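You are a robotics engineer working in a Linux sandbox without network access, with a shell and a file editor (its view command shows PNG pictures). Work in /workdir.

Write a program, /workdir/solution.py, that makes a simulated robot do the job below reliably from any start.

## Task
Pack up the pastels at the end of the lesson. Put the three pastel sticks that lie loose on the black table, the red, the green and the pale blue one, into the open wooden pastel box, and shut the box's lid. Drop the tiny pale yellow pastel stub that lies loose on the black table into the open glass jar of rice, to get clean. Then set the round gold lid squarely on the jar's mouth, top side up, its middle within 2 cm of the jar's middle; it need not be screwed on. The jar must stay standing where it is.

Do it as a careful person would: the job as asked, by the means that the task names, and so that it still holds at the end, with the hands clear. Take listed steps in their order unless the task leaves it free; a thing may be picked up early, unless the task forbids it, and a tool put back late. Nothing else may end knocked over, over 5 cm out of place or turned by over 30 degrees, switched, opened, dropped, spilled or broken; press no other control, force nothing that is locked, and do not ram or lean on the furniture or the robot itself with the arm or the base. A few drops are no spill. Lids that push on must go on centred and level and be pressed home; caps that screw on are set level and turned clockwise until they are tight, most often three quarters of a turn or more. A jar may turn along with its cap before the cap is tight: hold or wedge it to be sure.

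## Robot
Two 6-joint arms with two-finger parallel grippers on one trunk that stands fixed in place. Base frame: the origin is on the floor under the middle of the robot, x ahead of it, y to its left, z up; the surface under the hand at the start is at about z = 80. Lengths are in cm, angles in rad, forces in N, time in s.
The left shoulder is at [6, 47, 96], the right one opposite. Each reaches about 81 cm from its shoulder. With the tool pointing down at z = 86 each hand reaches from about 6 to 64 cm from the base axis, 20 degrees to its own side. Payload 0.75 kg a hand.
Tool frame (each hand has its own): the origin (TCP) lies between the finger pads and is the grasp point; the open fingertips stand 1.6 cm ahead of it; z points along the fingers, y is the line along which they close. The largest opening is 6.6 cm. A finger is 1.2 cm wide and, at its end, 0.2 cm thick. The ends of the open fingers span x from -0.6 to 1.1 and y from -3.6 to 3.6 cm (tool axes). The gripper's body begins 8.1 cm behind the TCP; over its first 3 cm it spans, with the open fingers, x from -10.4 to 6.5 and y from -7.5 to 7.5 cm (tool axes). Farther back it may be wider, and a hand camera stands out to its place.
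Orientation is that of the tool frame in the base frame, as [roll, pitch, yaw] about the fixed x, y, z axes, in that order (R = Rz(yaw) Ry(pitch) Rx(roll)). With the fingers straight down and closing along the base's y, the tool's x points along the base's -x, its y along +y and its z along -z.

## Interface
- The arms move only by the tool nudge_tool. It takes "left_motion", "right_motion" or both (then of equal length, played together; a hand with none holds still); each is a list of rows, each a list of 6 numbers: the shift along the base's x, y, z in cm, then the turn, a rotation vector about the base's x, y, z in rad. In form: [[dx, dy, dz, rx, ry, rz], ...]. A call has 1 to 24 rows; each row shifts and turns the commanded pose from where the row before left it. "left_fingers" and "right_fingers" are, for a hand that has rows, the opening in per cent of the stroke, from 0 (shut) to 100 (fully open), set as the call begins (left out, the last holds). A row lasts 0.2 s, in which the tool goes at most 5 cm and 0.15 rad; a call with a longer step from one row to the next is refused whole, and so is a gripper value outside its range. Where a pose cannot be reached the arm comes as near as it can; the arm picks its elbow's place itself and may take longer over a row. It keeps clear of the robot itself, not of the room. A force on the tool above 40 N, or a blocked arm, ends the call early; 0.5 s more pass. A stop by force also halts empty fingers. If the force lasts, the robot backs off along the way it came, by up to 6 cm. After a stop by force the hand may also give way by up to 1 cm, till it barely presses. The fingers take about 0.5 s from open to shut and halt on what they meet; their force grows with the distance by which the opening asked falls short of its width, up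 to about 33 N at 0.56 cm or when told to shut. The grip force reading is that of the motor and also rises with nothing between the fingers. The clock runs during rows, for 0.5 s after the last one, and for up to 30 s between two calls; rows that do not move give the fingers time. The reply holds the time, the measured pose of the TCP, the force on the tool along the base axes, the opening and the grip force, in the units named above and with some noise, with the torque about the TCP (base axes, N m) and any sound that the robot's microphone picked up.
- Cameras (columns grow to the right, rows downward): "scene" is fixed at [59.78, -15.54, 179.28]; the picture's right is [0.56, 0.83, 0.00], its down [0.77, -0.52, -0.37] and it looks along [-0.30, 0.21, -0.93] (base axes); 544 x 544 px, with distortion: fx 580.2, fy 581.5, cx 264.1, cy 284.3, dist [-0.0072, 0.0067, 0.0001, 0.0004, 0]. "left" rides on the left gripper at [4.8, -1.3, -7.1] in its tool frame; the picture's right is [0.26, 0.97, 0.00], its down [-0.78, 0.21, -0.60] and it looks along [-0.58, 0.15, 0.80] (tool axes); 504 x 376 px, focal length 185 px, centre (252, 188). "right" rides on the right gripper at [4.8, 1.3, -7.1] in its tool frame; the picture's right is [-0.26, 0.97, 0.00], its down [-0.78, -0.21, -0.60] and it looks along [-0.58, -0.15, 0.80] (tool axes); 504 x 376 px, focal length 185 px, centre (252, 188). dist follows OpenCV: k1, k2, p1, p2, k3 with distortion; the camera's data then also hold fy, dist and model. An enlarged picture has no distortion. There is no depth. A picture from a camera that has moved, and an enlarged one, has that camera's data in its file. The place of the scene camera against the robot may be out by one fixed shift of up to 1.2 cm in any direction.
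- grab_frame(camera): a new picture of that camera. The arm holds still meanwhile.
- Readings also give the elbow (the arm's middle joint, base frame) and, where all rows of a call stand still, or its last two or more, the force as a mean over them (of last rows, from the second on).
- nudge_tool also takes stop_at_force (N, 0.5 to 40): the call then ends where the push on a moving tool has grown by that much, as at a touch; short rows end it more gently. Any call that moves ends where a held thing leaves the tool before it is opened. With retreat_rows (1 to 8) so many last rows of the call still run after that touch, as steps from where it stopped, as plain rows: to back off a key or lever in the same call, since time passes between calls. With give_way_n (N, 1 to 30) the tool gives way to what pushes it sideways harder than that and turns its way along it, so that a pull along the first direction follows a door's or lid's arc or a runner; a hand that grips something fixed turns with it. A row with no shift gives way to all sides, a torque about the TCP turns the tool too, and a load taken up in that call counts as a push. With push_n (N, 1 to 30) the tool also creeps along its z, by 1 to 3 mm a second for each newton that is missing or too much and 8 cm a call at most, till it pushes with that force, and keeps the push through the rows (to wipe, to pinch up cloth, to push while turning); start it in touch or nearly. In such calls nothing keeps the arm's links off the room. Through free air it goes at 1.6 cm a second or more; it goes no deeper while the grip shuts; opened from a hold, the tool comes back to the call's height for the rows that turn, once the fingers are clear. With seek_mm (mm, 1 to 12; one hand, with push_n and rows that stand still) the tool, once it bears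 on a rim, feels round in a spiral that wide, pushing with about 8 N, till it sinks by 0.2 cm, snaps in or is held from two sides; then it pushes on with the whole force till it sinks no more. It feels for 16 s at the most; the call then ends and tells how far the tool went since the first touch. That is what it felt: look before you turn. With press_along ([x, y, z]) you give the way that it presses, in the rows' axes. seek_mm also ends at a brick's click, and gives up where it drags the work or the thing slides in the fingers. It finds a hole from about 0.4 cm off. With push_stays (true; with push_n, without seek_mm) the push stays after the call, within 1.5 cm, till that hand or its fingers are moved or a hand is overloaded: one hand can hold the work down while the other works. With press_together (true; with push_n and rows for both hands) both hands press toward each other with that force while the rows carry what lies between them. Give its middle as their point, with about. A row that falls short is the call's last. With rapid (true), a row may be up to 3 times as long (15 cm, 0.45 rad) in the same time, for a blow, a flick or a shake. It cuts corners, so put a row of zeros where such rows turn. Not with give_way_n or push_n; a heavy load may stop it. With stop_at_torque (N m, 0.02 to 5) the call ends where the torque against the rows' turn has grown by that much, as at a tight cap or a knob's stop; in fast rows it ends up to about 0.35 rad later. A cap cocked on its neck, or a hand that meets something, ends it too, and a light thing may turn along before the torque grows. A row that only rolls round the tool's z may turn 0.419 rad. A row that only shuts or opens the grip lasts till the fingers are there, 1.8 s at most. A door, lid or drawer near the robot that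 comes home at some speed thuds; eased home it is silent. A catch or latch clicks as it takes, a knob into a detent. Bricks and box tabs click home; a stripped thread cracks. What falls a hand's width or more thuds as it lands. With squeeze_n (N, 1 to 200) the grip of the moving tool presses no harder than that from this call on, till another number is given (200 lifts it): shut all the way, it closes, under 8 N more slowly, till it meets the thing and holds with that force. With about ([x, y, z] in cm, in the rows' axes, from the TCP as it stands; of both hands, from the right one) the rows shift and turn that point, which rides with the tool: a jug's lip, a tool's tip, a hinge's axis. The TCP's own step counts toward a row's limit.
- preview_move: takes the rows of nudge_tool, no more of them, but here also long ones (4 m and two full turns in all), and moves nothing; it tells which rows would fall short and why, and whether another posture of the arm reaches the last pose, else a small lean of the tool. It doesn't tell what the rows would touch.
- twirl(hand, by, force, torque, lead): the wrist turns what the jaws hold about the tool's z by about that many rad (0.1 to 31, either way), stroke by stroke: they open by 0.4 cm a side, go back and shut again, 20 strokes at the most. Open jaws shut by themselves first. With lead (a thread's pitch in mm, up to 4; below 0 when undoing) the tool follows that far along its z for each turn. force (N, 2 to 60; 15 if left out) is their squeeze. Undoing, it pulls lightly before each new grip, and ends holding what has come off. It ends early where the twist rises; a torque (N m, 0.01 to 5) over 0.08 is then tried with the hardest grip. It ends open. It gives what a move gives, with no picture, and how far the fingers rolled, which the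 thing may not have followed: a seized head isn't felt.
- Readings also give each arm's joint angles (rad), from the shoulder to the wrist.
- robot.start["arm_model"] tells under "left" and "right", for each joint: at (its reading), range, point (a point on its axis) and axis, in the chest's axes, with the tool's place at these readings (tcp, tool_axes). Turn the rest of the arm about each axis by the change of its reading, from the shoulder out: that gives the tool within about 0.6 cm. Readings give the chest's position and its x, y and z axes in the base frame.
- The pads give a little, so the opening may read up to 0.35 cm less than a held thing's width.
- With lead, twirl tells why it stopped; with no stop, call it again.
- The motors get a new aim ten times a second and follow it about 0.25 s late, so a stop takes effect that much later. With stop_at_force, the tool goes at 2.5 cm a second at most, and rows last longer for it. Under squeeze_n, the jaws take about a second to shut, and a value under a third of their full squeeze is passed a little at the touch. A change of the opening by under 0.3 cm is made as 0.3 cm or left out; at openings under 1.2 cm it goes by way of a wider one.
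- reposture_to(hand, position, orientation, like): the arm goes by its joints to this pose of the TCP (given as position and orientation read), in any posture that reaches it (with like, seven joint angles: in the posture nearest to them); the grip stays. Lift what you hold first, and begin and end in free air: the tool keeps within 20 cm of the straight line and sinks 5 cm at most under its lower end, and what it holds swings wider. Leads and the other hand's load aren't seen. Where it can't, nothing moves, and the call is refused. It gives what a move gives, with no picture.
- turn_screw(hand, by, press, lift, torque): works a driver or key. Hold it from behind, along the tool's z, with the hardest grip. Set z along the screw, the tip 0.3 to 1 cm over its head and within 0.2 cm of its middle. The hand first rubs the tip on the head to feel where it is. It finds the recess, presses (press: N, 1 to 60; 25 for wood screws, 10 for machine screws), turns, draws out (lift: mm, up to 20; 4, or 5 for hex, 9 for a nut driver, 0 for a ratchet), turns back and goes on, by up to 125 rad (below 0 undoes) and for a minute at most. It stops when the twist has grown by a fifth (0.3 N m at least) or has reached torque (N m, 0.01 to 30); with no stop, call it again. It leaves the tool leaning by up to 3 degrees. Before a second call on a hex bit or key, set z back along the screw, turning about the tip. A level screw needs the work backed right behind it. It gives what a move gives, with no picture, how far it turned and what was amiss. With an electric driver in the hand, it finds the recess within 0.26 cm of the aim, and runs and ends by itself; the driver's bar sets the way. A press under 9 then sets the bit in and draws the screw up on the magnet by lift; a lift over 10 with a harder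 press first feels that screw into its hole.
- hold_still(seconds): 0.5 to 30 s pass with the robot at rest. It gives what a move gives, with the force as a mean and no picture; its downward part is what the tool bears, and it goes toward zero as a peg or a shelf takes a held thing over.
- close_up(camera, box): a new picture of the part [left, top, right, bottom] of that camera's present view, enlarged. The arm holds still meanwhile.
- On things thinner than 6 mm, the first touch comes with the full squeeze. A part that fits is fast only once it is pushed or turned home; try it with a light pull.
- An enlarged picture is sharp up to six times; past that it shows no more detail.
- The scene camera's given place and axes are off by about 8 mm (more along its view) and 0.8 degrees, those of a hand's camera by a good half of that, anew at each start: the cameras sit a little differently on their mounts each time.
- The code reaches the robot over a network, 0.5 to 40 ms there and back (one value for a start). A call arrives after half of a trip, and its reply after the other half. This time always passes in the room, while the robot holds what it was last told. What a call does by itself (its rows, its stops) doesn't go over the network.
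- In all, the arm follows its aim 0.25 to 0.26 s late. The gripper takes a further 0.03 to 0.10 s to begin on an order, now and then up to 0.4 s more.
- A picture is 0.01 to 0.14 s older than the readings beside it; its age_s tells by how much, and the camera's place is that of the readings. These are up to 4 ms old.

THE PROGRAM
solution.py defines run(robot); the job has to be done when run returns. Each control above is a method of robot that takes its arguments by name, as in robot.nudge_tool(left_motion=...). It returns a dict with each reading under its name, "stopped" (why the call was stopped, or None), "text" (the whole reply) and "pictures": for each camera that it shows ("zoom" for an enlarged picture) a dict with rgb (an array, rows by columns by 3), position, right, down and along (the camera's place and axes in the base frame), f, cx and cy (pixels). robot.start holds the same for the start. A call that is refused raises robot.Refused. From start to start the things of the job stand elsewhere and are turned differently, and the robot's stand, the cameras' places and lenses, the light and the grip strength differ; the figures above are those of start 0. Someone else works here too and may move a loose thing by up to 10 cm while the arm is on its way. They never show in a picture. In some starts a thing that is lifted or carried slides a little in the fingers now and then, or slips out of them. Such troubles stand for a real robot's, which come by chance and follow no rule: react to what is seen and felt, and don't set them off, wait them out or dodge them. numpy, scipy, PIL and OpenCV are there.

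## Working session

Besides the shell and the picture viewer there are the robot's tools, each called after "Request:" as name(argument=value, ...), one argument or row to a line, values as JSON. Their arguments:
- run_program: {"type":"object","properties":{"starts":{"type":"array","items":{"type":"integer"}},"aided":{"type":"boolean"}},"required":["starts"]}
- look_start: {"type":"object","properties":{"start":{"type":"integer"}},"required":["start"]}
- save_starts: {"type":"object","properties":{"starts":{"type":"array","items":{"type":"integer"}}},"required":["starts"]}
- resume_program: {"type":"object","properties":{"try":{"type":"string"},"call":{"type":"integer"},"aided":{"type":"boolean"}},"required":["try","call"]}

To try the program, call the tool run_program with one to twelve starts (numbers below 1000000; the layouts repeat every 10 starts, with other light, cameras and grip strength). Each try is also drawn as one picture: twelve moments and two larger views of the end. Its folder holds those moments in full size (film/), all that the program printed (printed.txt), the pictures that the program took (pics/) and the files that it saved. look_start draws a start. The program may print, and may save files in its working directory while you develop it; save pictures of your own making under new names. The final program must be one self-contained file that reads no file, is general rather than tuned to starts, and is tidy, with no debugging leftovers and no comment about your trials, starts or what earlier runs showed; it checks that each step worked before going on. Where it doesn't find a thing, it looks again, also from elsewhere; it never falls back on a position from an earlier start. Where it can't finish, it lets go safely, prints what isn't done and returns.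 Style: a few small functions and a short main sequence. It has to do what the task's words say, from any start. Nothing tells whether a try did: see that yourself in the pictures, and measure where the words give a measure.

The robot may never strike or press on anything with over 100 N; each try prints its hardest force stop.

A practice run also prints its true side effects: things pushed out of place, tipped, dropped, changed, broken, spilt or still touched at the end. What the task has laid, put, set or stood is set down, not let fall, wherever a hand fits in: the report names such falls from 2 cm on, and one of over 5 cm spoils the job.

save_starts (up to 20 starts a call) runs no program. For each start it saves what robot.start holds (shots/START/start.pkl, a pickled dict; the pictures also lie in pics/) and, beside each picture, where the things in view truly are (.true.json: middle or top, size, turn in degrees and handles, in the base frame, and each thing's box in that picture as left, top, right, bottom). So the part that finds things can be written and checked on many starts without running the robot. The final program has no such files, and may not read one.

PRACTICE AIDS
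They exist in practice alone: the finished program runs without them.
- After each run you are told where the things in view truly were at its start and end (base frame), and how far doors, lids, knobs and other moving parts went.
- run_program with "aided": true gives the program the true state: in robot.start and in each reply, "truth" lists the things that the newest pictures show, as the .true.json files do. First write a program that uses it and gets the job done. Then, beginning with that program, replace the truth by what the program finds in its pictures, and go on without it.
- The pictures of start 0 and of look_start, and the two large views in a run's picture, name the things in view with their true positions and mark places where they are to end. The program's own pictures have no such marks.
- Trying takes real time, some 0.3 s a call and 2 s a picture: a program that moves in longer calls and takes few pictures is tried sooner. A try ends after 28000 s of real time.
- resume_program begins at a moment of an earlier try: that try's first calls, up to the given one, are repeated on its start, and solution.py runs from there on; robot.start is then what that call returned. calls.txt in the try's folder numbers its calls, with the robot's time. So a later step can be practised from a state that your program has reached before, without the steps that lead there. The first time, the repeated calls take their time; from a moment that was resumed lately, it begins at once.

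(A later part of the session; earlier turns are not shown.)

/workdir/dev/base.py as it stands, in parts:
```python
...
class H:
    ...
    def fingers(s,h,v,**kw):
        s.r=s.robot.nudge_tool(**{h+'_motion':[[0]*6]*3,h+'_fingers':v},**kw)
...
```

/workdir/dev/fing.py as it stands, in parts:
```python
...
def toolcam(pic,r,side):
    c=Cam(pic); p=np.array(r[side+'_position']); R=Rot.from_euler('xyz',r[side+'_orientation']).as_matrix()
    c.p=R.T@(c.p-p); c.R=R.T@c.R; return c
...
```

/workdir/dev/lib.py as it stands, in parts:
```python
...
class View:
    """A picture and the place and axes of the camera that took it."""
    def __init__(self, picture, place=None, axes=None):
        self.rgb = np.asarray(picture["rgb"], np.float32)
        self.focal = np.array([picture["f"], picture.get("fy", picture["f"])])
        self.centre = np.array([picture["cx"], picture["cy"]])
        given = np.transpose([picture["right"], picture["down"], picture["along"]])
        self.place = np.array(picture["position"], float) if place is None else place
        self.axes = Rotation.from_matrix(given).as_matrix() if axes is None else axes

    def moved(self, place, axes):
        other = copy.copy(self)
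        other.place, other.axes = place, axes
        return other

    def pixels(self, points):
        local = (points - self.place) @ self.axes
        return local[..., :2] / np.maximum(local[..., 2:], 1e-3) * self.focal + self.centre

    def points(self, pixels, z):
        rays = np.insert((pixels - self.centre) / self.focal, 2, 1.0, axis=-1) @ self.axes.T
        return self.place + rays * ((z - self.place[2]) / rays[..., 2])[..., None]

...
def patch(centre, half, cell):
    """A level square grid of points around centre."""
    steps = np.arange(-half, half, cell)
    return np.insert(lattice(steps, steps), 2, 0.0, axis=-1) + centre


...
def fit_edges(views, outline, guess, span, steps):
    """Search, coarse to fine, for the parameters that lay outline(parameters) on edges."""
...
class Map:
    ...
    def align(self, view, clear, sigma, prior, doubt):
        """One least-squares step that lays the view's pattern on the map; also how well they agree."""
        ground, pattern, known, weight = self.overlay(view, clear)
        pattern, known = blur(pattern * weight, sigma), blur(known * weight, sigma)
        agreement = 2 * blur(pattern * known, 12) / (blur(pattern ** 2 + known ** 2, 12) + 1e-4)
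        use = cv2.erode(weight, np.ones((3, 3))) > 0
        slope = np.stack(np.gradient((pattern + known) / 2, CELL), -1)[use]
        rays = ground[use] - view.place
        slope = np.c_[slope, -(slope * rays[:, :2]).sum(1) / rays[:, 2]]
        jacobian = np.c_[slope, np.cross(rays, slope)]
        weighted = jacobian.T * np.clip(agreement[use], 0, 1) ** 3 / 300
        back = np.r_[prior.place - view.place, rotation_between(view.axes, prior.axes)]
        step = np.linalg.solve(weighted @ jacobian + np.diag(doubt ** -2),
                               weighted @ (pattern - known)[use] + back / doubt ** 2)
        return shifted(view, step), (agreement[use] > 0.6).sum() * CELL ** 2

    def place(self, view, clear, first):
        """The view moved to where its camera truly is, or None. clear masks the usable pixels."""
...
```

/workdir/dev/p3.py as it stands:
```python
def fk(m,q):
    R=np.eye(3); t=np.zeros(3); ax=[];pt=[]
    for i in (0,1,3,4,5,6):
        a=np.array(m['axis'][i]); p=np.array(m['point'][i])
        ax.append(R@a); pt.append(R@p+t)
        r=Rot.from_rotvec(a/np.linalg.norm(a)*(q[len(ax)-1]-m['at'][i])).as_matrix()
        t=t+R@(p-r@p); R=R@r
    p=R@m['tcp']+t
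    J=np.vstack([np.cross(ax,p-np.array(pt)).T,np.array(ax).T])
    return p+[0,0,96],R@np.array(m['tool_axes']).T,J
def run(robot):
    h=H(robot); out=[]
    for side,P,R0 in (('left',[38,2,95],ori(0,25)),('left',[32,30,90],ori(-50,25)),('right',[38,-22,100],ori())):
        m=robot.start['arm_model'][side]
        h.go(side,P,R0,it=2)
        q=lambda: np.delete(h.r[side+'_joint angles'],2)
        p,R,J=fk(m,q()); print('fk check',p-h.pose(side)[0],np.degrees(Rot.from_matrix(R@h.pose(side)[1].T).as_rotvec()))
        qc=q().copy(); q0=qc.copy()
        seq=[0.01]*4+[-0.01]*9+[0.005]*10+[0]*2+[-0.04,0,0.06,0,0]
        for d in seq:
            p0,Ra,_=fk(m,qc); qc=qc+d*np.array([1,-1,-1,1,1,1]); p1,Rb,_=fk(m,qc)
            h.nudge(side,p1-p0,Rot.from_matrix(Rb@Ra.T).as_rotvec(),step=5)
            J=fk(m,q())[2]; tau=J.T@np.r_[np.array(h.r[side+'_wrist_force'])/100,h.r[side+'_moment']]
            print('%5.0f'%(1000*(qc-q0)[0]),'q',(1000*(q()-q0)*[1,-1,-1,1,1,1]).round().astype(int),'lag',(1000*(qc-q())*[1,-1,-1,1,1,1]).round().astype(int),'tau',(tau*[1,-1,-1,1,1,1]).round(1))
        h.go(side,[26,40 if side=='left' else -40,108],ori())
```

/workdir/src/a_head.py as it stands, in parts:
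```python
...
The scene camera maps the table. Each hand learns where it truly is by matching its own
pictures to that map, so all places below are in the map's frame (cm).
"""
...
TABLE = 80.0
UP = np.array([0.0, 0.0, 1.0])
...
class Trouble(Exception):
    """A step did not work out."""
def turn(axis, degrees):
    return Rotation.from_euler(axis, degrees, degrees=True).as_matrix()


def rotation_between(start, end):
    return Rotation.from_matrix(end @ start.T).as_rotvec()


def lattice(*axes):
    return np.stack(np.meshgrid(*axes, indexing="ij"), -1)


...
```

```bash
cd /workdir; sed -i 's|\*\* 3 / 300|** 3 / 8|' src/d_map.py; cat src/a_head.py src/b_view.py src/c_box.py src/d_map.py > dev/lib.py; python3 dev/t1.py | awk 'NR>2' | cut -c1-100 | head -18
cat > src/e_arm.py <<'EOF'
# ---------------------------------------------------------------- the arms

TIP = np.array([0.35, 0.0, 1.57])
FULL_OPENING = 6.6
JOINTS = [0, 1, 3, 4, 5, 6]
FRICTION_LAG = np.array([0.002, 0.016, 0.006, 0.002, 0.002, 0.002])

Pose = namedtuple("Pose", "tip axes")


def facing(yaw, pitch=0.0):
    """Tool axes with the hand camera behind the fingers, which lean forward by pitch."""
    return turn("z", yaw) @ turn("y", -pitch) @ np.diag([-1.0, 1.0, -1.0])


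def raised(pose, height):
    return Pose(pose.tip + height * UP, pose.axes)


def finger_edges(opening):
    """The straight edges of both fingers, from the point between their tips, in tool axes."""
    back, across = np.linspace(0.15, 3.8, 10), np.linspace(-0.4, 0.4, 10)
    inner = opening / 2 + 0.03 + 0.095 * back
    one = np.array([np.c_[0.5 + 0.2 * back, inner, -back],
                    np.c_[-0.5 - 0.345 * back, inner, -back],
                    np.c_[0.5 + 0.2 * back, inner + 0.145 + 0.34 * back, -back],
                    np.c_[across, 0 * across + opening / 2 + 0.03, 0 * across]])
    return np.concatenate([one, one * [1, -1, 1]])


def hand_points(opening):
    """Points on the hand above its fingertips, from the point between the tips, in tool axes."""
    side = opening / 2 + 2.3
    blocks = [((-3.3, 2.4), (-side, side), (-8.7, -5.0)), ((-2.6, 2.0), (-7.5, 7.5), (-11.4, -8.7)),
              ((-4.2, 3.0), (-3.5, 3.5), (-21.5, -9.7)), ((-11.6, -4.2), (-2.6, 2.6), (-15.0, -10.8)),
              ((2.0, 6.2), (-2.5, 2.5), (-10.7, -8.6))]
    return np.concatenate([lattice(*[np.linspace(a, b, int((b - a) / 2.2) + 2) for a, b in block]).reshape(-1, 3)
                           for block in blocks])


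class Arm:
    """One arm, moved by the true pose of the point between its fingertips."""

    def __init__(self, robot, side):
        self.robot, self.side, self.reply = robot, side, robot.start
        self.model = robot.start["arm_model"][side]
        self.chest = np.array(robot.start["chest position"])
        self.limits = np.array(self.model["range"])[JOINTS] + [0.08, -0.08]
        self.lag = np.zeros(6)
        self.error_turn, self.error_shift = np.eye(3), np.zeros(3)
        camera, read = View(robot.start["pictures"][side]), self.pose()
        self.camera_place, self.camera_axes = (camera.place - read.tip) @ read.axes, read.axes.T @ camera.axes
        self.placed = False

    def reading(self, name):
        return self.reply[f"{self.side}_{name}"]

    def opening(self):
        return self.reading("grip_width")

    def pose(self):
        axes = Rotation.from_euler("xyz", self.reading("orientation")).as_matrix()
        return self.true_pose(self.reading("position") + axes @ TIP, axes)

    def true_pose(self, tip, axes):
        return Pose(tip + self.error_shift, self.error_turn @ axes)

    def forward(self, joints):
        """Tool point and axes as the readings would give them, and their rates by the joints."""
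        axes, origin, lines = np.eye(3), self.chest, []
        for angle, i in zip(joints, JOINTS):
            axis, point = np.array(self.model["axis"][i]), np.array(self.model["point"][i])
            lines.append((axes @ axis, origin + axes @ point))
            bend = cv2.Rodrigues(axis * (angle - self.model["at"][i]))[0]
            origin, axes = origin + axes @ (point - bend @ point), axes @ bend
        point, (ways, pivots) = origin + axes @ self.model["tcp"], np.swapaxes(lines, 0, 1)
        return point, axes @ np.transpose(self.model["tool_axes"]), np.c_[np.cross(ways, point - pivots), ways].T

    def pose_at(self, joints):
        point, axes, _ = self.forward(joints)
        return self.true_pose(point + axes @ TIP, axes)

    def solve(self, pose, joints=None):
        """Joint angles for a pose, near the given ones or else with the elbow up; None if out of reach."""
        axes = self.error_turn.T @ pose.axes
        point, fresh = pose.tip - self.error_shift - axes @ TIP, joints is None
        if fresh:
            waist = np.arctan2(*(point - self.chest - self.model["point"][0])[1::-1]) * self.model["axis"][0][2]
            heading = np.arctan2(-axes[1, 0], -axes[0, 0]) * self.model["axis"][0][2]
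            joints = np.array([waist, 0.3, 1.5, 0, 1.2, waist - heading])
        for _ in range(30):
            at, at_axes, rates = self.forward(joints)
            miss = np.r_[point - at, cv2.Rodrigues(axes @ at_axes.T)[0].ravel()]
            if abs(miss).max() < 1e-4:
                if fresh:
                    joints[5] = (joints[5] + np.pi) % (2 * np.pi) - np.pi
                fits = (joints > self.limits[:, 0]) & (joints < self.limits[:, 1])
                return joints if fits.all() and joints[2] > 0.4 and joints[4] > 0.2 else None
            step = np.linalg.lstsq(rates, miss, rcond=None)[0]
            joints = joints + step * min(1, 0.4 / abs(step).max())
        return None

    def joints(self):
        read = np.array(self.reading("joint angles"))[JOINTS]
        exact = self.solve(self.pose(), read)
        return read if exact is None else exact

    def send(self, rows, **options):
        self.reply = self.robot.nudge_tool(**{f"{self.side}_motion": rows}, **options)
        return self.reply["stopped"]

    def follow(self, path):
        """Go through these joint angles, leading each joint by what its friction holds it back."""
        at = self.joints()
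        for first in range(0, len(path), 12):
            aims, last, lag = [at + self.lag], at, self.lag
            for joints in path[first:first + 12]:
                lag = np.where(abs(joints - last) > 0.0012, np.sign(joints - last) * FRICTION_LAG, lag)
                aims.append(joints + lag)
                last = joints
            poses, rows = [self.forward(aim)[:2] for aim in aims], []
            for (p, a), (q, b) in zip(poses, poses[1:]):
                row = np.r_[q - p, rotation_between(a, b)]
                parts = 1 + (np.linalg.norm(row[:3]) > 4.9 or np.linalg.norm(row[3:]) > 0.145)
                rows += [(row / parts).tolist()] * parts
            stopped = self.send(rows)
            self.lag, at = (lag, last) if first + 12 < len(path) and not stopped else (
                np.clip(aims[-1] - self.joints(), -FRICTION_LAG, FRICTION_LAG), None)
            if stopped:
                raise Trouble(f"the {self.side} arm was stopped: {stopped}")

    def line(self, start, joints, goal, step):
        """Joint angles along the straight line between two poses; None if out of reach."""
        spin, path = rotation_between(start.axes, goal.axes), []
        count = int(max(np.linalg.norm(goal.tip - start.tip) / step, np.linalg.norm(spin) / 0.1)) + 1
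        for f in np.arange(1, count + 1) / count:
            axes = Rotation.from_rotvec(f * spin).as_matrix() @ start.axes
            joints = self.solve(Pose(start.tip + f * (goal.tip - start.tip), axes), joints)
            if joints is None:
                return None
            path.append(joints)
        return path

    def move(self, goal, step=1.5, within=None):
        """Go straight to a pose; with within, correct until the tips are that near to it."""
        for _ in range(7):
            path = self.line(self.pose(), self.joints(), goal, step)
            if path is None:
                raise Trouble(f"the {self.side} arm cannot reach {goal.tip.round(1)}")
            self.follow(path)
            log('   move', self.side, goal.tip, 'err', self.pose().tip - goal.tip, np.degrees(rotation_between(goal.axes, self.pose().axes)), self.reading('wrist_force'))
            if within is None or np.linalg.norm((self.pose().tip - goal.tip) * [1, 1, 0.5]) < within:
                return

    def route(self, goal, height):
        """Joint angles that go up to a height, across, and down to the goal; None if out of reach."""
        start, joints, end = self.pose(), self.joints(), self.solve(goal)
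        if end is None:
            return None
        up = self.line(start, joints, raised(start, max(0, height - start.tip[2])), 2.5)
        down = self.line(goal, end, raised(goal, max(0, height - goal.tip[2])), 2.5)
        if up is None or down is None:
            return None
        count = int(np.max(abs(down[-1] - up[-1]) / [0.05, 0.06, 0.07, 0.12, 0.12, 0.14])) + 2
        return up + list(np.linspace(up[-1], down[-1], count)[1:-1]) + down[::-1] + [end]

    def travel(self, goal, obstacles):
        """Go to a pose in free air by the lowest route that keeps clear of the obstacles."""
        body = np.r_[hand_points(self.opening()), patch(np.zeros(3), 3.5, 2.3).reshape(-1, 3)]
        best = (0.3, None)
        for height in TABLE + np.arange(6, 30, 2):
            path = self.route(goal, height)
            if path is not None:
                gaps = [clearance(self.pose_at(joints), body, obstacles) for joints in path]
                gap = min(gaps) - min(0, gaps[0] - 2.5, gaps[-1] - 2.5)
                best = max(best, (gap, path), key=lambda option: option[0])
                if gap > 2.2:
                    break
        if best[1] is None:
            raise Trouble(f"the {self.side} arm has no clear way to {goal.tip.round(1)}")
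        log('  travel', self.side, goal.tip, 'height', height, 'gap', best[0], 'rows', len(best[1]))
        self.follow(best[1])
        self.move(goal)

    def grip(self, opening, force=12):
        options = {f"{self.side}_fingers": min(100, 100 * opening / FULL_OPENING), "squeeze_n": force}
        self.send([[0] * 6] * (6 if opening == 0 else 2), **options)
        log('   grip', self.side, opening, '->', self.opening(), self.reading('finger_force'))

    def view(self, box=None):
        """A picture, enlarged to box if given, with the camera where it is believed to be."""
        pose = self.pose()
        return View(take_picture(self.robot, self.side, box),
                    pose.tip + pose.axes @ self.camera_place, pose.axes @ self.camera_axes)

    def finger_view(self):
        return self.view([132, 100, 372, 279]).moved(self.camera_place, self.camera_axes)

    def calibrate(self, views):
        """Find how the camera sits on the hand from views of the fully open fingers."""
        edges = finger_edges(self.opening())
        offset, support = fit_edges(views, lambda tries: edges + tries[:, None, None], [0, 0, 0], [1.7] * 3, 31)
        log('calibrate', self.side, offset, support)
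        if support < 0.2:
            raise Trouble(f"the {self.side} camera does not show its fingers")
        self.camera_place = self.camera_place - offset

    def clear_pixels(self, view):
        """A mask of the picture without the fingers and what they hold."""
        clear, on_hand = np.ones(view.rgb.shape[:2], np.float32), view.moved(self.camera_place, self.camera_axes)
        half = self.opening() / 2
        parts = [np.array([(x, s * (half + y), z) for z, xs, ys in ((0.2, (-0.8, 0.8), (-0.2, 0.5)),
                                                                   (-6, (-3.5, 2.8), (0.3, 3.0)))
                           for x in xs for y in ys]) for s in (-1, 1)]
        if self.load:
            parts.append(lattice([-3.5, 3.5], [-half - 0.3, half + 0.3], [-1.5, 1.2]).reshape(-1, 3) @ turn("y", self.load_pitch).T)
        for part in parts:
            cv2.fillConvexPoly(clear, cv2.convexHull(np.int32(on_hand.pixels(part))), 0)
        return clear

    def look(self, chart):
        """Take a picture and learn from it where the hand truly is; returns the placed view."""
        seen = self.view()
        view = chart.place(seen, self.clear_pixels(seen), not self.placed)
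        if view is None:
            raise Trouble(f"the {self.side} camera's picture does not match the table")
        pose, axes = self.pose(), view.axes @ self.camera_axes.T
        self.error_turn = axes @ pose.axes.T @ self.error_turn
        self.error_shift = self.error_shift + view.place - axes @ self.camera_place - pose.tip
        self.placed = True
        log('  look', self.side, self.pose().tip, 'shift', self.error_shift, 'turn', np.degrees(Rotation.from_matrix(self.error_turn).as_rotvec()), 'area', round(view.dbg))
        return view


def take_picture(robot, camera, box=None):
    if box is None:
        return robot.grab_frame(camera=camera)["pictures"][camera]
    return robot.close_up(camera=camera, box=box)["pictures"]["zoom"]


def clearance(pose, points, obstacles):
    """The least distance from these points of the hand to any obstacle."""
    world = pose.tip + points @ pose.axes.T
    return min(distance(world).min() for distance in obstacles)


def beyond(excess):
    """Signed distance to a solid, from how far a point lies outside it along each of its axes."""
    return np.linalg.norm(np.maximum(excess, 0), axis=-1) + np.minimum(excess.max(-1), 0)


def block(centre, axes, half):
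    return lambda points: beyond(abs((points - centre) @ axes) - half)


def post(centre, radius, height):
    return lambda points: beyond(np.c_[np.linalg.norm(points[:, :2] - centre[:2], axis=1) - radius,
                                       points[:, 2] - TABLE - height])


EOF
```

```text
left [36.11 24.85 91.91] rot [ 1.04  0.9  -2.8 ] dtcp [-0.81  0.55 -0.39] 291 0.42
left [36.11 24.85 91.91] rot [ 1.05  0.86 -2.8 ] dtcp [-0.82  0.55 -0.39] 291 0.34
left [35.97 25.1  85.89] rot [ 1.47  1.25 -2.87] dtcp [-0.76  0.51 -0.44] 196 0.39
left [35.97 25.1  85.89] rot [ 1.48  1.12 -2.87] dtcp [-0.78  0.51 -0.43] 196 0.31
left [35.8  25.15 83.82] rot [ 0.82  0.76 -2.88] dtcp [-0.82  0.57 -0.29] 157 0.37
left [35.8  25.15 83.82] rot [ 0.85  0.71 -2.87] dtcp [-0.82  0.57 -0.29] 156 0.3
left [33.87  2.11 91.27] rot [ 2.06  1.37 -2.3 ] dtcp [-0.59  0.85 -0.32] 220 0.41
left [33.87  2.11 91.27] rot [ 2.04  1.2  -2.31] dtcp [-0.61  0.85 -0.32] 221 0.33
left [33.99  2.05 87.88] rot [ 2.    2.07 -2.39] dtcp [-0.57  0.91 -0.34] 170 0.39
left [33.99  2.05 87.88] rot [ 1.99  1.58 -2.34] dtcp [-0.62  0.91 -0.34] 172 0.31
left [34.05  1.99 97.84] rot [ 0.77  0.82 -2.69] dtcp [-0.79  1.29 -0.37] 324 0.44
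left [34.05  1.99 97.84] rot [ 0.82  0.81 -2.69] dtcp [-0.8   1.28 -0.37] 324 0.36
left [34.21  2.25 98.43] rot [ 0.82  0.7  -2.71] dtcp [-0.88  1.36 -0.29] 378 0.46
left [34.21  2.25 98.43] rot [ 0.84  0.71 -2.71] dtcp [-0.88  1.35 -0.29] 379 0.37
left [36.08  5.14 96.95] rot [ 0.75  0.7  -2.73] dtcp [-0.89  1.3  -0.33] 360 0.46
left [36.08  5.14 96.95] rot [ 0.77  0.71 -2.74] dtcp [-0.89  1.3  -0.33] 360 0.36
right [ 31.81 -34.05  91.77] rot [ 1.63 -1.62 -3.07] dtcp [-1.73  1.51  0.07] 299 0.42
right [ 31.81 -34.05  91.77] rot [ 1.62 -1.56 -3.07] dtcp [-1.72  1.51  0.07] 299 0.34
```

```bash
cd /workdir && ls -la . src dev runs && cat src/a_head.py src/b_view.py
```

```text
.:
total 72
drwxr-xr-x  8 agent agent  4096 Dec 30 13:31 .
drwxr-xr-x 22 root  root   4096 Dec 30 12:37 ..
-rw-r--r--  1 agent agent 25398 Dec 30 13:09 all.txt
drwxr-xr-x  2 agent agent  4096 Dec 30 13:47 dev
-rw-r--r--  1 agent agent   583 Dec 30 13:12 mont.py
drwxr-xr-x  2 agent agent  4096 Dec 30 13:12 pics
drwxr-xr-x  7 agent agent  4096 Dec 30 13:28 runs
drwxr-xr-x 22 agent agent  4096 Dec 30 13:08 shots
-rw-r--r--  1 agent agent  3277 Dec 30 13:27 solution.py
drwxr-xr-x  2 agent agent  4096 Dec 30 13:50 src
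drwxr-xr-x  3 agent agent  4096 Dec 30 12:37 start0

dev:
total 60
drwxr-xr-x 2 agent agent  4096 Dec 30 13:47 .
drwxr-xr-x 8 agent agent  4096 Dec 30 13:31 ..
-rw-r--r-- 1 agent agent  1796 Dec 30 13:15 base.py
-rw-r--r-- 1 agent agent  1982 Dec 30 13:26 fing.py
-rw-r--r-- 1 agent agent 14868 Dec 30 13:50 lib.py
-rw-r--r-- 1 agent agent  1215 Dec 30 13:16 p1.py
-rw-r--r-- 1 agent agent   961 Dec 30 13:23 p2.py
-rw-r--r-- 1 agent agent  1481 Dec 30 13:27 p3.py
-rw-r--r-- 1 agent agent  2916 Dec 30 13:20 reg.py
-rw-r--r-- 1 agent agent  1545 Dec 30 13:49 t1.py
-rw-r--r-- 1 agent agent  1875 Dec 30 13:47 t2.py
-rw-r--r-- 1 agent agent  1256 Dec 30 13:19 vis.py

runs:
total 28
drwxr-xr-x 7 agent agent 4096 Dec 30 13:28 .
drwxr-xr-x 8 agent agent 4096 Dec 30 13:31 ..
drwxr-xr-x 4 agent agent 4096 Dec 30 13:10 002_start0
drwxr-xr-x 4 agent agent 4096 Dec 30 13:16 003_start0
drwxr-xr-x 4 agent agent 4096 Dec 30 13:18 004_start0
drwxr-xr-x 4 agent agent 4096 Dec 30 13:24 005_start0
drwxr-xr-x 4 agent agent 4096 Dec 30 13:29 006_start0

src:
total 48
drwxr-xr-x 2 agent agent  4096 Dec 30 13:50 .
drwxr-xr-x 8 agent agent  4096 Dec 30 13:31 ..
-rw-r--r-- 1 agent agent  1288 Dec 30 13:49 a_head.py
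-rw-r--r-- 1 agent agent  3225 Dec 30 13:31 b_view.py
-rw-r--r-- 1 agent agent  4452 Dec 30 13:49 c_box.py
-rw-r--r-- 1 agent agent  5903 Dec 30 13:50 d_map.py
-rw-r--r-- 1 agent agent 13108 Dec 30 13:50 e_arm.py
"""Pack up the pastels: sticks into their box, box shut, stub into the rice, lid on the jar.

The scene camera maps the table. Each hand learns where it truly is by matching its own
pictures to that map, so all places below are in the map's frame (cm).
"""
import copy
import itertools
from collections import namedtuple

import cv2
import numpy as np
from scipy.optimize import least_squares
from scipy.spatial.transform import Rotation

TABLE = 80.0
UP = np.array([0.0, 0.0, 1.0])
CELL = 0.08

BOX_HALF = np.array([8.5, 13.5])
BOX_HEIGHT, BOX_WALL, BOX_FLOOR = 2.2, 0.8, 0.8
BAR_HALF, BAR_HEIGHT = 0.3, 1.6
RIB_HALF, RIB_HEIGHT = 0.58, 1.25
SLOT_PITCH, SLOT_ROW = 3.63, 4.0
HINGE = np.array([8.7, 0.0, BOX_HEIGHT])
COVER_LENGTH, COVER_THICKNESS = 17.2, 1.6
PASTEL_RADIUS = 0.68
JAR_RADIUS, JAR_HEIGHT, MOUTH_RADII = 3.6, 12.8, (2.5, 2.85)
LID_RADIUS, LID_HEIGHT = 3.05, 1.5


class Trouble(Exception):
    """A step did not work out."""


def turn(axis, degrees):
    return Rotation.from_euler(axis, degrees, degrees=True).as_matrix()


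def rotation_between(start, end):
    return Rotation.from_matrix(end @ start.T).as_rotvec()


def lattice(*axes):
    return np.stack(np.meshgrid(*axes, indexing="ij"), -1)


def at_height(point, z):
    return np.array([point[0], point[1], z])


# ---------------------------------------------------------------- pictures

class View:
    """A picture and the place and axes of the camera that took it."""

    def __init__(self, picture, place=None, axes=None):
        self.rgb = np.asarray(picture["rgb"], np.float32)
        self.focal = np.array([picture["f"], picture.get("fy", picture["f"])])
        self.centre = np.array([picture["cx"], picture["cy"]])
        given = np.transpose([picture["right"], picture["down"], picture["along"]])
        self.place = np.array(picture["position"], float) if place is None else place
        self.axes = Rotation.from_matrix(given).as_matrix() if axes is None else axes

    def moved(self, place, axes):
        other = copy.copy(self)
        other.place, other.axes = place, axes
        return other

    def pixels(self, points):
        local = (points - self.place) @ self.axes
        return local[..., :2] / np.maximum(local[..., 2:], 1e-3) * self.focal + self.centre

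    def points(self, pixels, z):
        rays = np.insert((pixels - self.centre) / self.focal, 2, 1.0, axis=-1) @ self.axes.T
        return self.place + rays * ((z - self.place[2]) / rays[..., 2])[..., None]

    def sample(self, points, image=None):
        """The picture's values at a 2-D array of points, and which of them are in view."""
        pixels = np.clip(self.pixels(points) - 0.5, -9, 9999).astype(np.float32)
        seen = ((pixels >= 0) & (pixels <= np.array(self.rgb.shape[1::-1]) - 1)).all(-1)
        image = self.rgb if image is None else image
        return cv2.remap(image, pixels, None, cv2.INTER_LINEAR), seen


def patch(centre, half, cell):
    """A level square grid of points around centre."""
    steps = np.arange(-half, half, cell)
    return np.insert(lattice(steps, steps), 2, 0.0, axis=-1) + centre


def blur(image, sigma):
    return cv2.GaussianBlur(image, (0, 0), sigma)


def edge_support(view, curves, sigma):
    """For each candidate (a set of curves), how well its curves lie on edges, from 0 to 1."""
    smooth = blur(np.log(view.rgb + 10), sigma) * sigma / 8
    flat = curves.reshape(len(curves), -1, 3)
    gx, gy = (view.sample(flat, cv2.Sobel(smooth, -1, *d))[0] for d in ((1, 0), (0, 1)))
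    way = np.gradient(view.pixels(curves), axis=2).reshape(len(curves), -1, 2)
    way /= np.linalg.norm(way, axis=-1, keepdims=True) + 1e-9
    across = np.linalg.norm(gx * way[..., 1:] - gy * way[..., :1], axis=-1)
    along = np.linalg.norm(gx * way[..., :1] + gy * way[..., 1:], axis=-1)
    strength = across / (across + 0.06)
    return (strength * across ** 2 / (across ** 2 + 4 * along ** 2 + 1e-5)).mean(1)


def fit_edges(views, outline, guess, span, steps):
    """Search, coarse to fine, for the parameters that lay outline(parameters) on edges."""
    best, span = np.array(guess, float), np.array(span, float)
    for sigma in (2.5, 1.8, 1.3, 1.0):
        tries = best + span * lattice(*[np.linspace(-1, 1, steps)] * len(best)).reshape(-1, len(best))
        curves = outline(tries)
        support = np.mean([edge_support(view, curves, sigma) for view in views], axis=0)
        best, span, steps = tries[support.argmax()], span * 2.6 / (steps - 1), 7
    return best, support.max()
```

```bash
cd /workdir && cat src/c_box.py src/d_map.py
```

```text
# ---------------------------------------------------------------- the box

class Box:
    """The pastel box: its x runs from the front wall to the hinge, its origin is on the table."""

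    def __init__(self, x, y, yaw):
        self.origin, self.yaw, self.axes = np.array([x, y, TABLE]), yaw, turn("z", yaw)
        self.opening, self.empty = 104.0, []

    def to_world(self, local):
        return self.origin + np.asarray(local) @ self.axes.T

    def to_local(self, points):
        return (points - self.origin) @ self.axes

    def cover_point(self, opening, reach, side, out):
        """The point that far from the hinge, to the left, and out from the cover's inner side."""
        return self.to_world(HINGE + np.asarray([-reach, side, out]).T @ turn("y", opening).T)

    def relief(self, points):
        """Height of the surface at these places, and where that height is well known."""
        x, y = np.moveaxis(self.to_local(points)[..., :2], -1, 0)
        inside = (abs(x) < BOX_HALF[0]) & (abs(y) < BOX_HALF[1])
        under_cover = (x > BOX_HALF[0]) & (x < BOX_HALF[0] + 12) & (abs(y) < BOX_HALF[1] + 5)
        if self.opening < 60:
            return TABLE + inside * (BOX_HEIGHT + COVER_THICKNESS), ~inside & ~under_cover
        wall = (abs(x) > BOX_HALF[0] - BOX_WALL) | (abs(y) > BOX_HALF[1] - BOX_WALL)
        column, row = np.round(y / SLOT_PITCH), np.sign(x)
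        rib = (abs(y - column * SLOT_PITCH) > SLOT_PITCH / 2 - RIB_HALF) & (abs(y) < 3 * SLOT_PITCH)
        empty = np.zeros_like(inside)
        for slot in self.empty:
            empty |= (row == slot[0]) & (column == slot[1])
        height = np.select([~inside, wall, abs(x) < BAR_HALF, rib, empty],
                           [0, BOX_HEIGHT, BAR_HEIGHT, RIB_HEIGHT, BOX_FLOOR], BOX_FLOOR + PASTEL_RADIUS)
        return TABLE + height, ~under_cover


def rough_box(view):
    """Find the bright frame and middle bar of the box in a view of the whole table."""
    cell = 0.25
    ground = patch([42.0, 0.0, TABLE + BOX_HEIGHT], 50, cell)
    red = view.sample(ground)[0][..., 0]
    ridges = cv2.morphologyEx(np.log(red + 20), cv2.MORPH_TOPHAT, np.ones((9, 9)))
    ridges = blur(np.clip(ridges, 0, 0.7), 1.0)
    x, y = BOX_HALF - BOX_WALL / 2
    bars = [[(a, -y), (a, y)] for a in (-x, 0, x)] + [[(-x, b), (x, b)] for b in (-y, y)]
    best = (0, None)
    for yaw in np.arange(-45, 45, 1.5):
        score = 1.0
        for ends in np.array(bars) @ turn("z", yaw)[:2, :2].T / cell + 70:
            line = cv2.line(np.zeros((141, 141), np.float32), *np.int32(ends[:, ::-1].round()), 1)
            score = score * cv2.filter2D(ridges, -1, line / line.sum())
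        if score.max() > best[0]:
            best = (score.max(), Box(*ground.reshape(-1, 3)[score.argmax(), :2], yaw))
    return best[1]


def box_outline(box, camera):
    """The edges, in the box's axes, along which its wood shows against something darker."""
    eye, inner, lines = box.to_local(camera), BOX_HALF - BOX_WALL, []

    def add(axis, at, facing, foot, top, start, end):
        in_sight = (eye[axis] - at) * facing > 0
        line = np.zeros((14, 3)) + [0, 0, foot if in_sight else top]
        line[:, axis], line[:, 1 - axis] = at, np.linspace(start, end, 14)
        lines.append(line)

    add(0, -BOX_HALF[0], -1, 0, BOX_HEIGHT, -12, 12)
    for s in (-1, 1):
        add(0, s * inner[0], -s, BOX_FLOOR, BOX_HEIGHT, -12, 12)
        add(0, s * BAR_HALF, s, BOX_FLOOR, BAR_HEIGHT, -12, 12)
        add(1, s * BOX_HALF[1], s, 0, BOX_HEIGHT, -7.5, 7.5)
        add(1, s * inner[1], -s, BOX_FLOOR, BOX_HEIGHT, -7, 7)
        for row, k in itertools.product((-1, 1), range(-3, 3)):
            add(1, (k + 0.5) * SLOT_PITCH + s * RIB_HALF, s, RIB_HEIGHT, RIB_HEIGHT, row * 1.2, row * 6.8)
    return np.array(lines)


def fit_box(view, rough):
    """The box's exact place in an enlarged view, how large it shows, and the fit's quality."""
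    edges = box_outline(rough, view.place)[:, ::2]

    def outline(tries):
        axes = Rotation.from_euler("z", tries[:, 2], degrees=True).as_matrix()
        turned = np.einsum("nij,cpj->ncpi", axes * tries[:, 3, None, None], edges)
        return turned + np.insert(tries[:, :2], 2, TABLE, axis=1)[:, None, None]

    (x, y, yaw, scale), support = fit_edges([view], outline, [*rough.origin[:2], rough.yaw, 1],
                                            [0.5, 0.5, 1.6, 0.036], 9)
    return Box(x, y, yaw), scale, support


# ---------------------------------------------------------------- the map

def texture(view, ground, usable):
    """Fine pattern of the surface at the ground points, free of lighting, and where it is seen."""
    grey, seen = view.sample(ground, blur(np.log(view.rgb.mean(2) + 12), 0.6))
    weight = np.float32(seen & usable)

    def mean(image, sigma):
        return blur(image * weight, sigma) / (blur(weight, sigma) + 1e-4)

    pattern = mean(grey, 1) - mean(grey, 7)
    return pattern / np.sqrt(mean(pattern ** 2, 7) + 1e-4) * weight, weight


def surface(box, camera, flat):
    """Lift a level grid onto the table and the box; also tell which points the camera can see."""
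    ground = flat.copy()
    ground[..., 2], usable = box.relief(flat)
    slope = (camera - ground) / (camera[2] - ground[..., 2:])
    for rise in (0.25, 0.6, 1.2, 2.1):
        usable &= box.relief(ground + rise * slope)[0] < ground[..., 2] + rise
    return ground, usable


def shifted(view, step):
    """The view with its camera moved by step[:3] and turned by step[3:]."""
    return view.moved(view.place + step[:3], Rotation.from_rotvec(step[3:]).as_matrix() @ view.axes)


class Map:
    """The pattern of the table's grain and of the box, against which a hand camera is placed."""

    def __init__(self, box, views):
        self.box = box
        self.corner = box.origin - [45, 70, 0]
        self.pattern = np.zeros((int(80 / CELL), int(140 / CELL)), np.float32)
        self.count = np.zeros_like(self.pattern)
        for view in views:
            window, flat = self.window(view.points(np.array(view.rgb.shape[:2]) / 2, TABLE), 26)
            pattern, weight = texture(view, *surface(box, view.place, flat))
            self.pattern[window] += pattern
            self.count[window] += weight
        self.pattern /= np.maximum(self.count, 1)

    def window(self, centre, half):
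        low, high = (np.clip(np.int32((centre + s * half - self.corner)[:2] / CELL), 0, self.pattern.shape)
                     for s in (-1, 1))
        cells = lattice(np.arange(low[0], high[0]), np.arange(low[1], high[1]))
        return np.s_[low[0]:high[0], low[1]:high[1]], self.corner + np.insert(cells * CELL, 2, 0, axis=-1)

    def overlay(self, view, clear):
        """Ground points near the camera, their pattern in the view and on the map, and their weight."""
        window, flat = self.window(view.place + 6 * view.axes[:, 2], 15)
        ground, usable = surface(self.box, view.place, flat)
        steep = np.linalg.norm(ground - view.place, axis=-1) < 2.6 * (view.place[2] - TABLE)
        pattern, weight = texture(view, ground, usable & steep & (view.sample(ground, clear)[0] > 0.99))
        return ground, pattern, self.pattern[window], weight * (self.count[window] > 0)

    def match_blocks(self, view, clear, reach, doubt):
        """Move the camera by matching blocks of the pattern, each within reach of its place."""
        ground, pattern, known, weight = self.overlay(view, clear)
        size, reach, points, targets = 44, int(reach / CELL), [], []
        known = np.pad(known, reach)
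        for i, j in itertools.product(*(range(0, n - size, size // 2) for n in pattern.shape)):
            block = np.s_[i:i + size, j:j + size]
            if weight[block].mean() > 0.5:
                around = known[i:i + size + 2 * reach, j:j + size + 2 * reach]
                _, score, _, where = cv2.minMaxLoc(cv2.matchTemplate(around, pattern[block], cv2.TM_CCOEFF_NORMED))
                if score > 0.45:
                    points.append(np.average(ground[block].reshape(-1, 3), 0, weight[block].ravel()))
                    targets.append(points[-1][:2] + (np.array(where[::-1]) - reach) * CELL)
        if len(points) < 6:
            return view
        points, targets = np.array(points), np.array(targets)
        pixels = view.pixels(points)

        def misfit(step):
            off = shifted(view, step).points(pixels, points[:, 2])[:, :2] - targets
            return np.r_[off.ravel(), 0.15 * step / doubt]

        step = np.r_[np.median(targets - points[:, :2], 0), 0, 0, 0, 0]
        for tolerance in (0.5, 0.15):
            step = least_squares(misfit, step, loss="cauchy", f_scale=tolerance).x
        return shifted(view, step)

    def align(self, view, clear, sigma, prior, doubt):
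        """One least-squares step that lays the view's pattern on the map; also how well they agree."""
        ground, pattern, known, weight = self.overlay(view, clear)
        pattern, known = blur(pattern * weight, sigma), blur(known * weight, sigma)
        agreement = 2 * blur(pattern * known, 12) / (blur(pattern ** 2 + known ** 2, 12) + 1e-4)
        use = cv2.erode(weight, np.ones((3, 3))) > 0
        slope = np.stack(np.gradient((pattern + known) / 2, CELL), -1)[use]
        rays = ground[use] - view.place
        slope = np.c_[slope, -(slope * rays[:, :2]).sum(1) / rays[:, 2]]
        jacobian = np.c_[slope, np.cross(rays, slope)]
        weighted = jacobian.T * np.clip(agreement[use], 0, 1) ** 3 / 8
        back = np.r_[prior.place - view.place, rotation_between(view.axes, prior.axes)]
        step = np.linalg.solve(weighted @ jacobian + np.diag(doubt ** -2),
                               weighted @ (pattern - known)[use] + back / doubt ** 2)
        return shifted(view, step), (agreement[use] > 0.6).sum() * CELL ** 2

    def place(self, view, clear, first):
        """The view moved to where its camera truly is, or None. clear masks the usable pixels."""
        doubt = np.repeat([3.0, 0.08] if first else [0.7, 0.012], 3)
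        prior = view
        for reach in (4.8, 1.2) if first else (1.6,):
            view = self.match_blocks(view, clear, reach, doubt)
        for sigma in (2.5, 1.5, 1.0, 1.0):
            view, area = self.align(view, clear, sigma, prior, doubt)
        view.dbg = area
        return view if area > 25 else None
```

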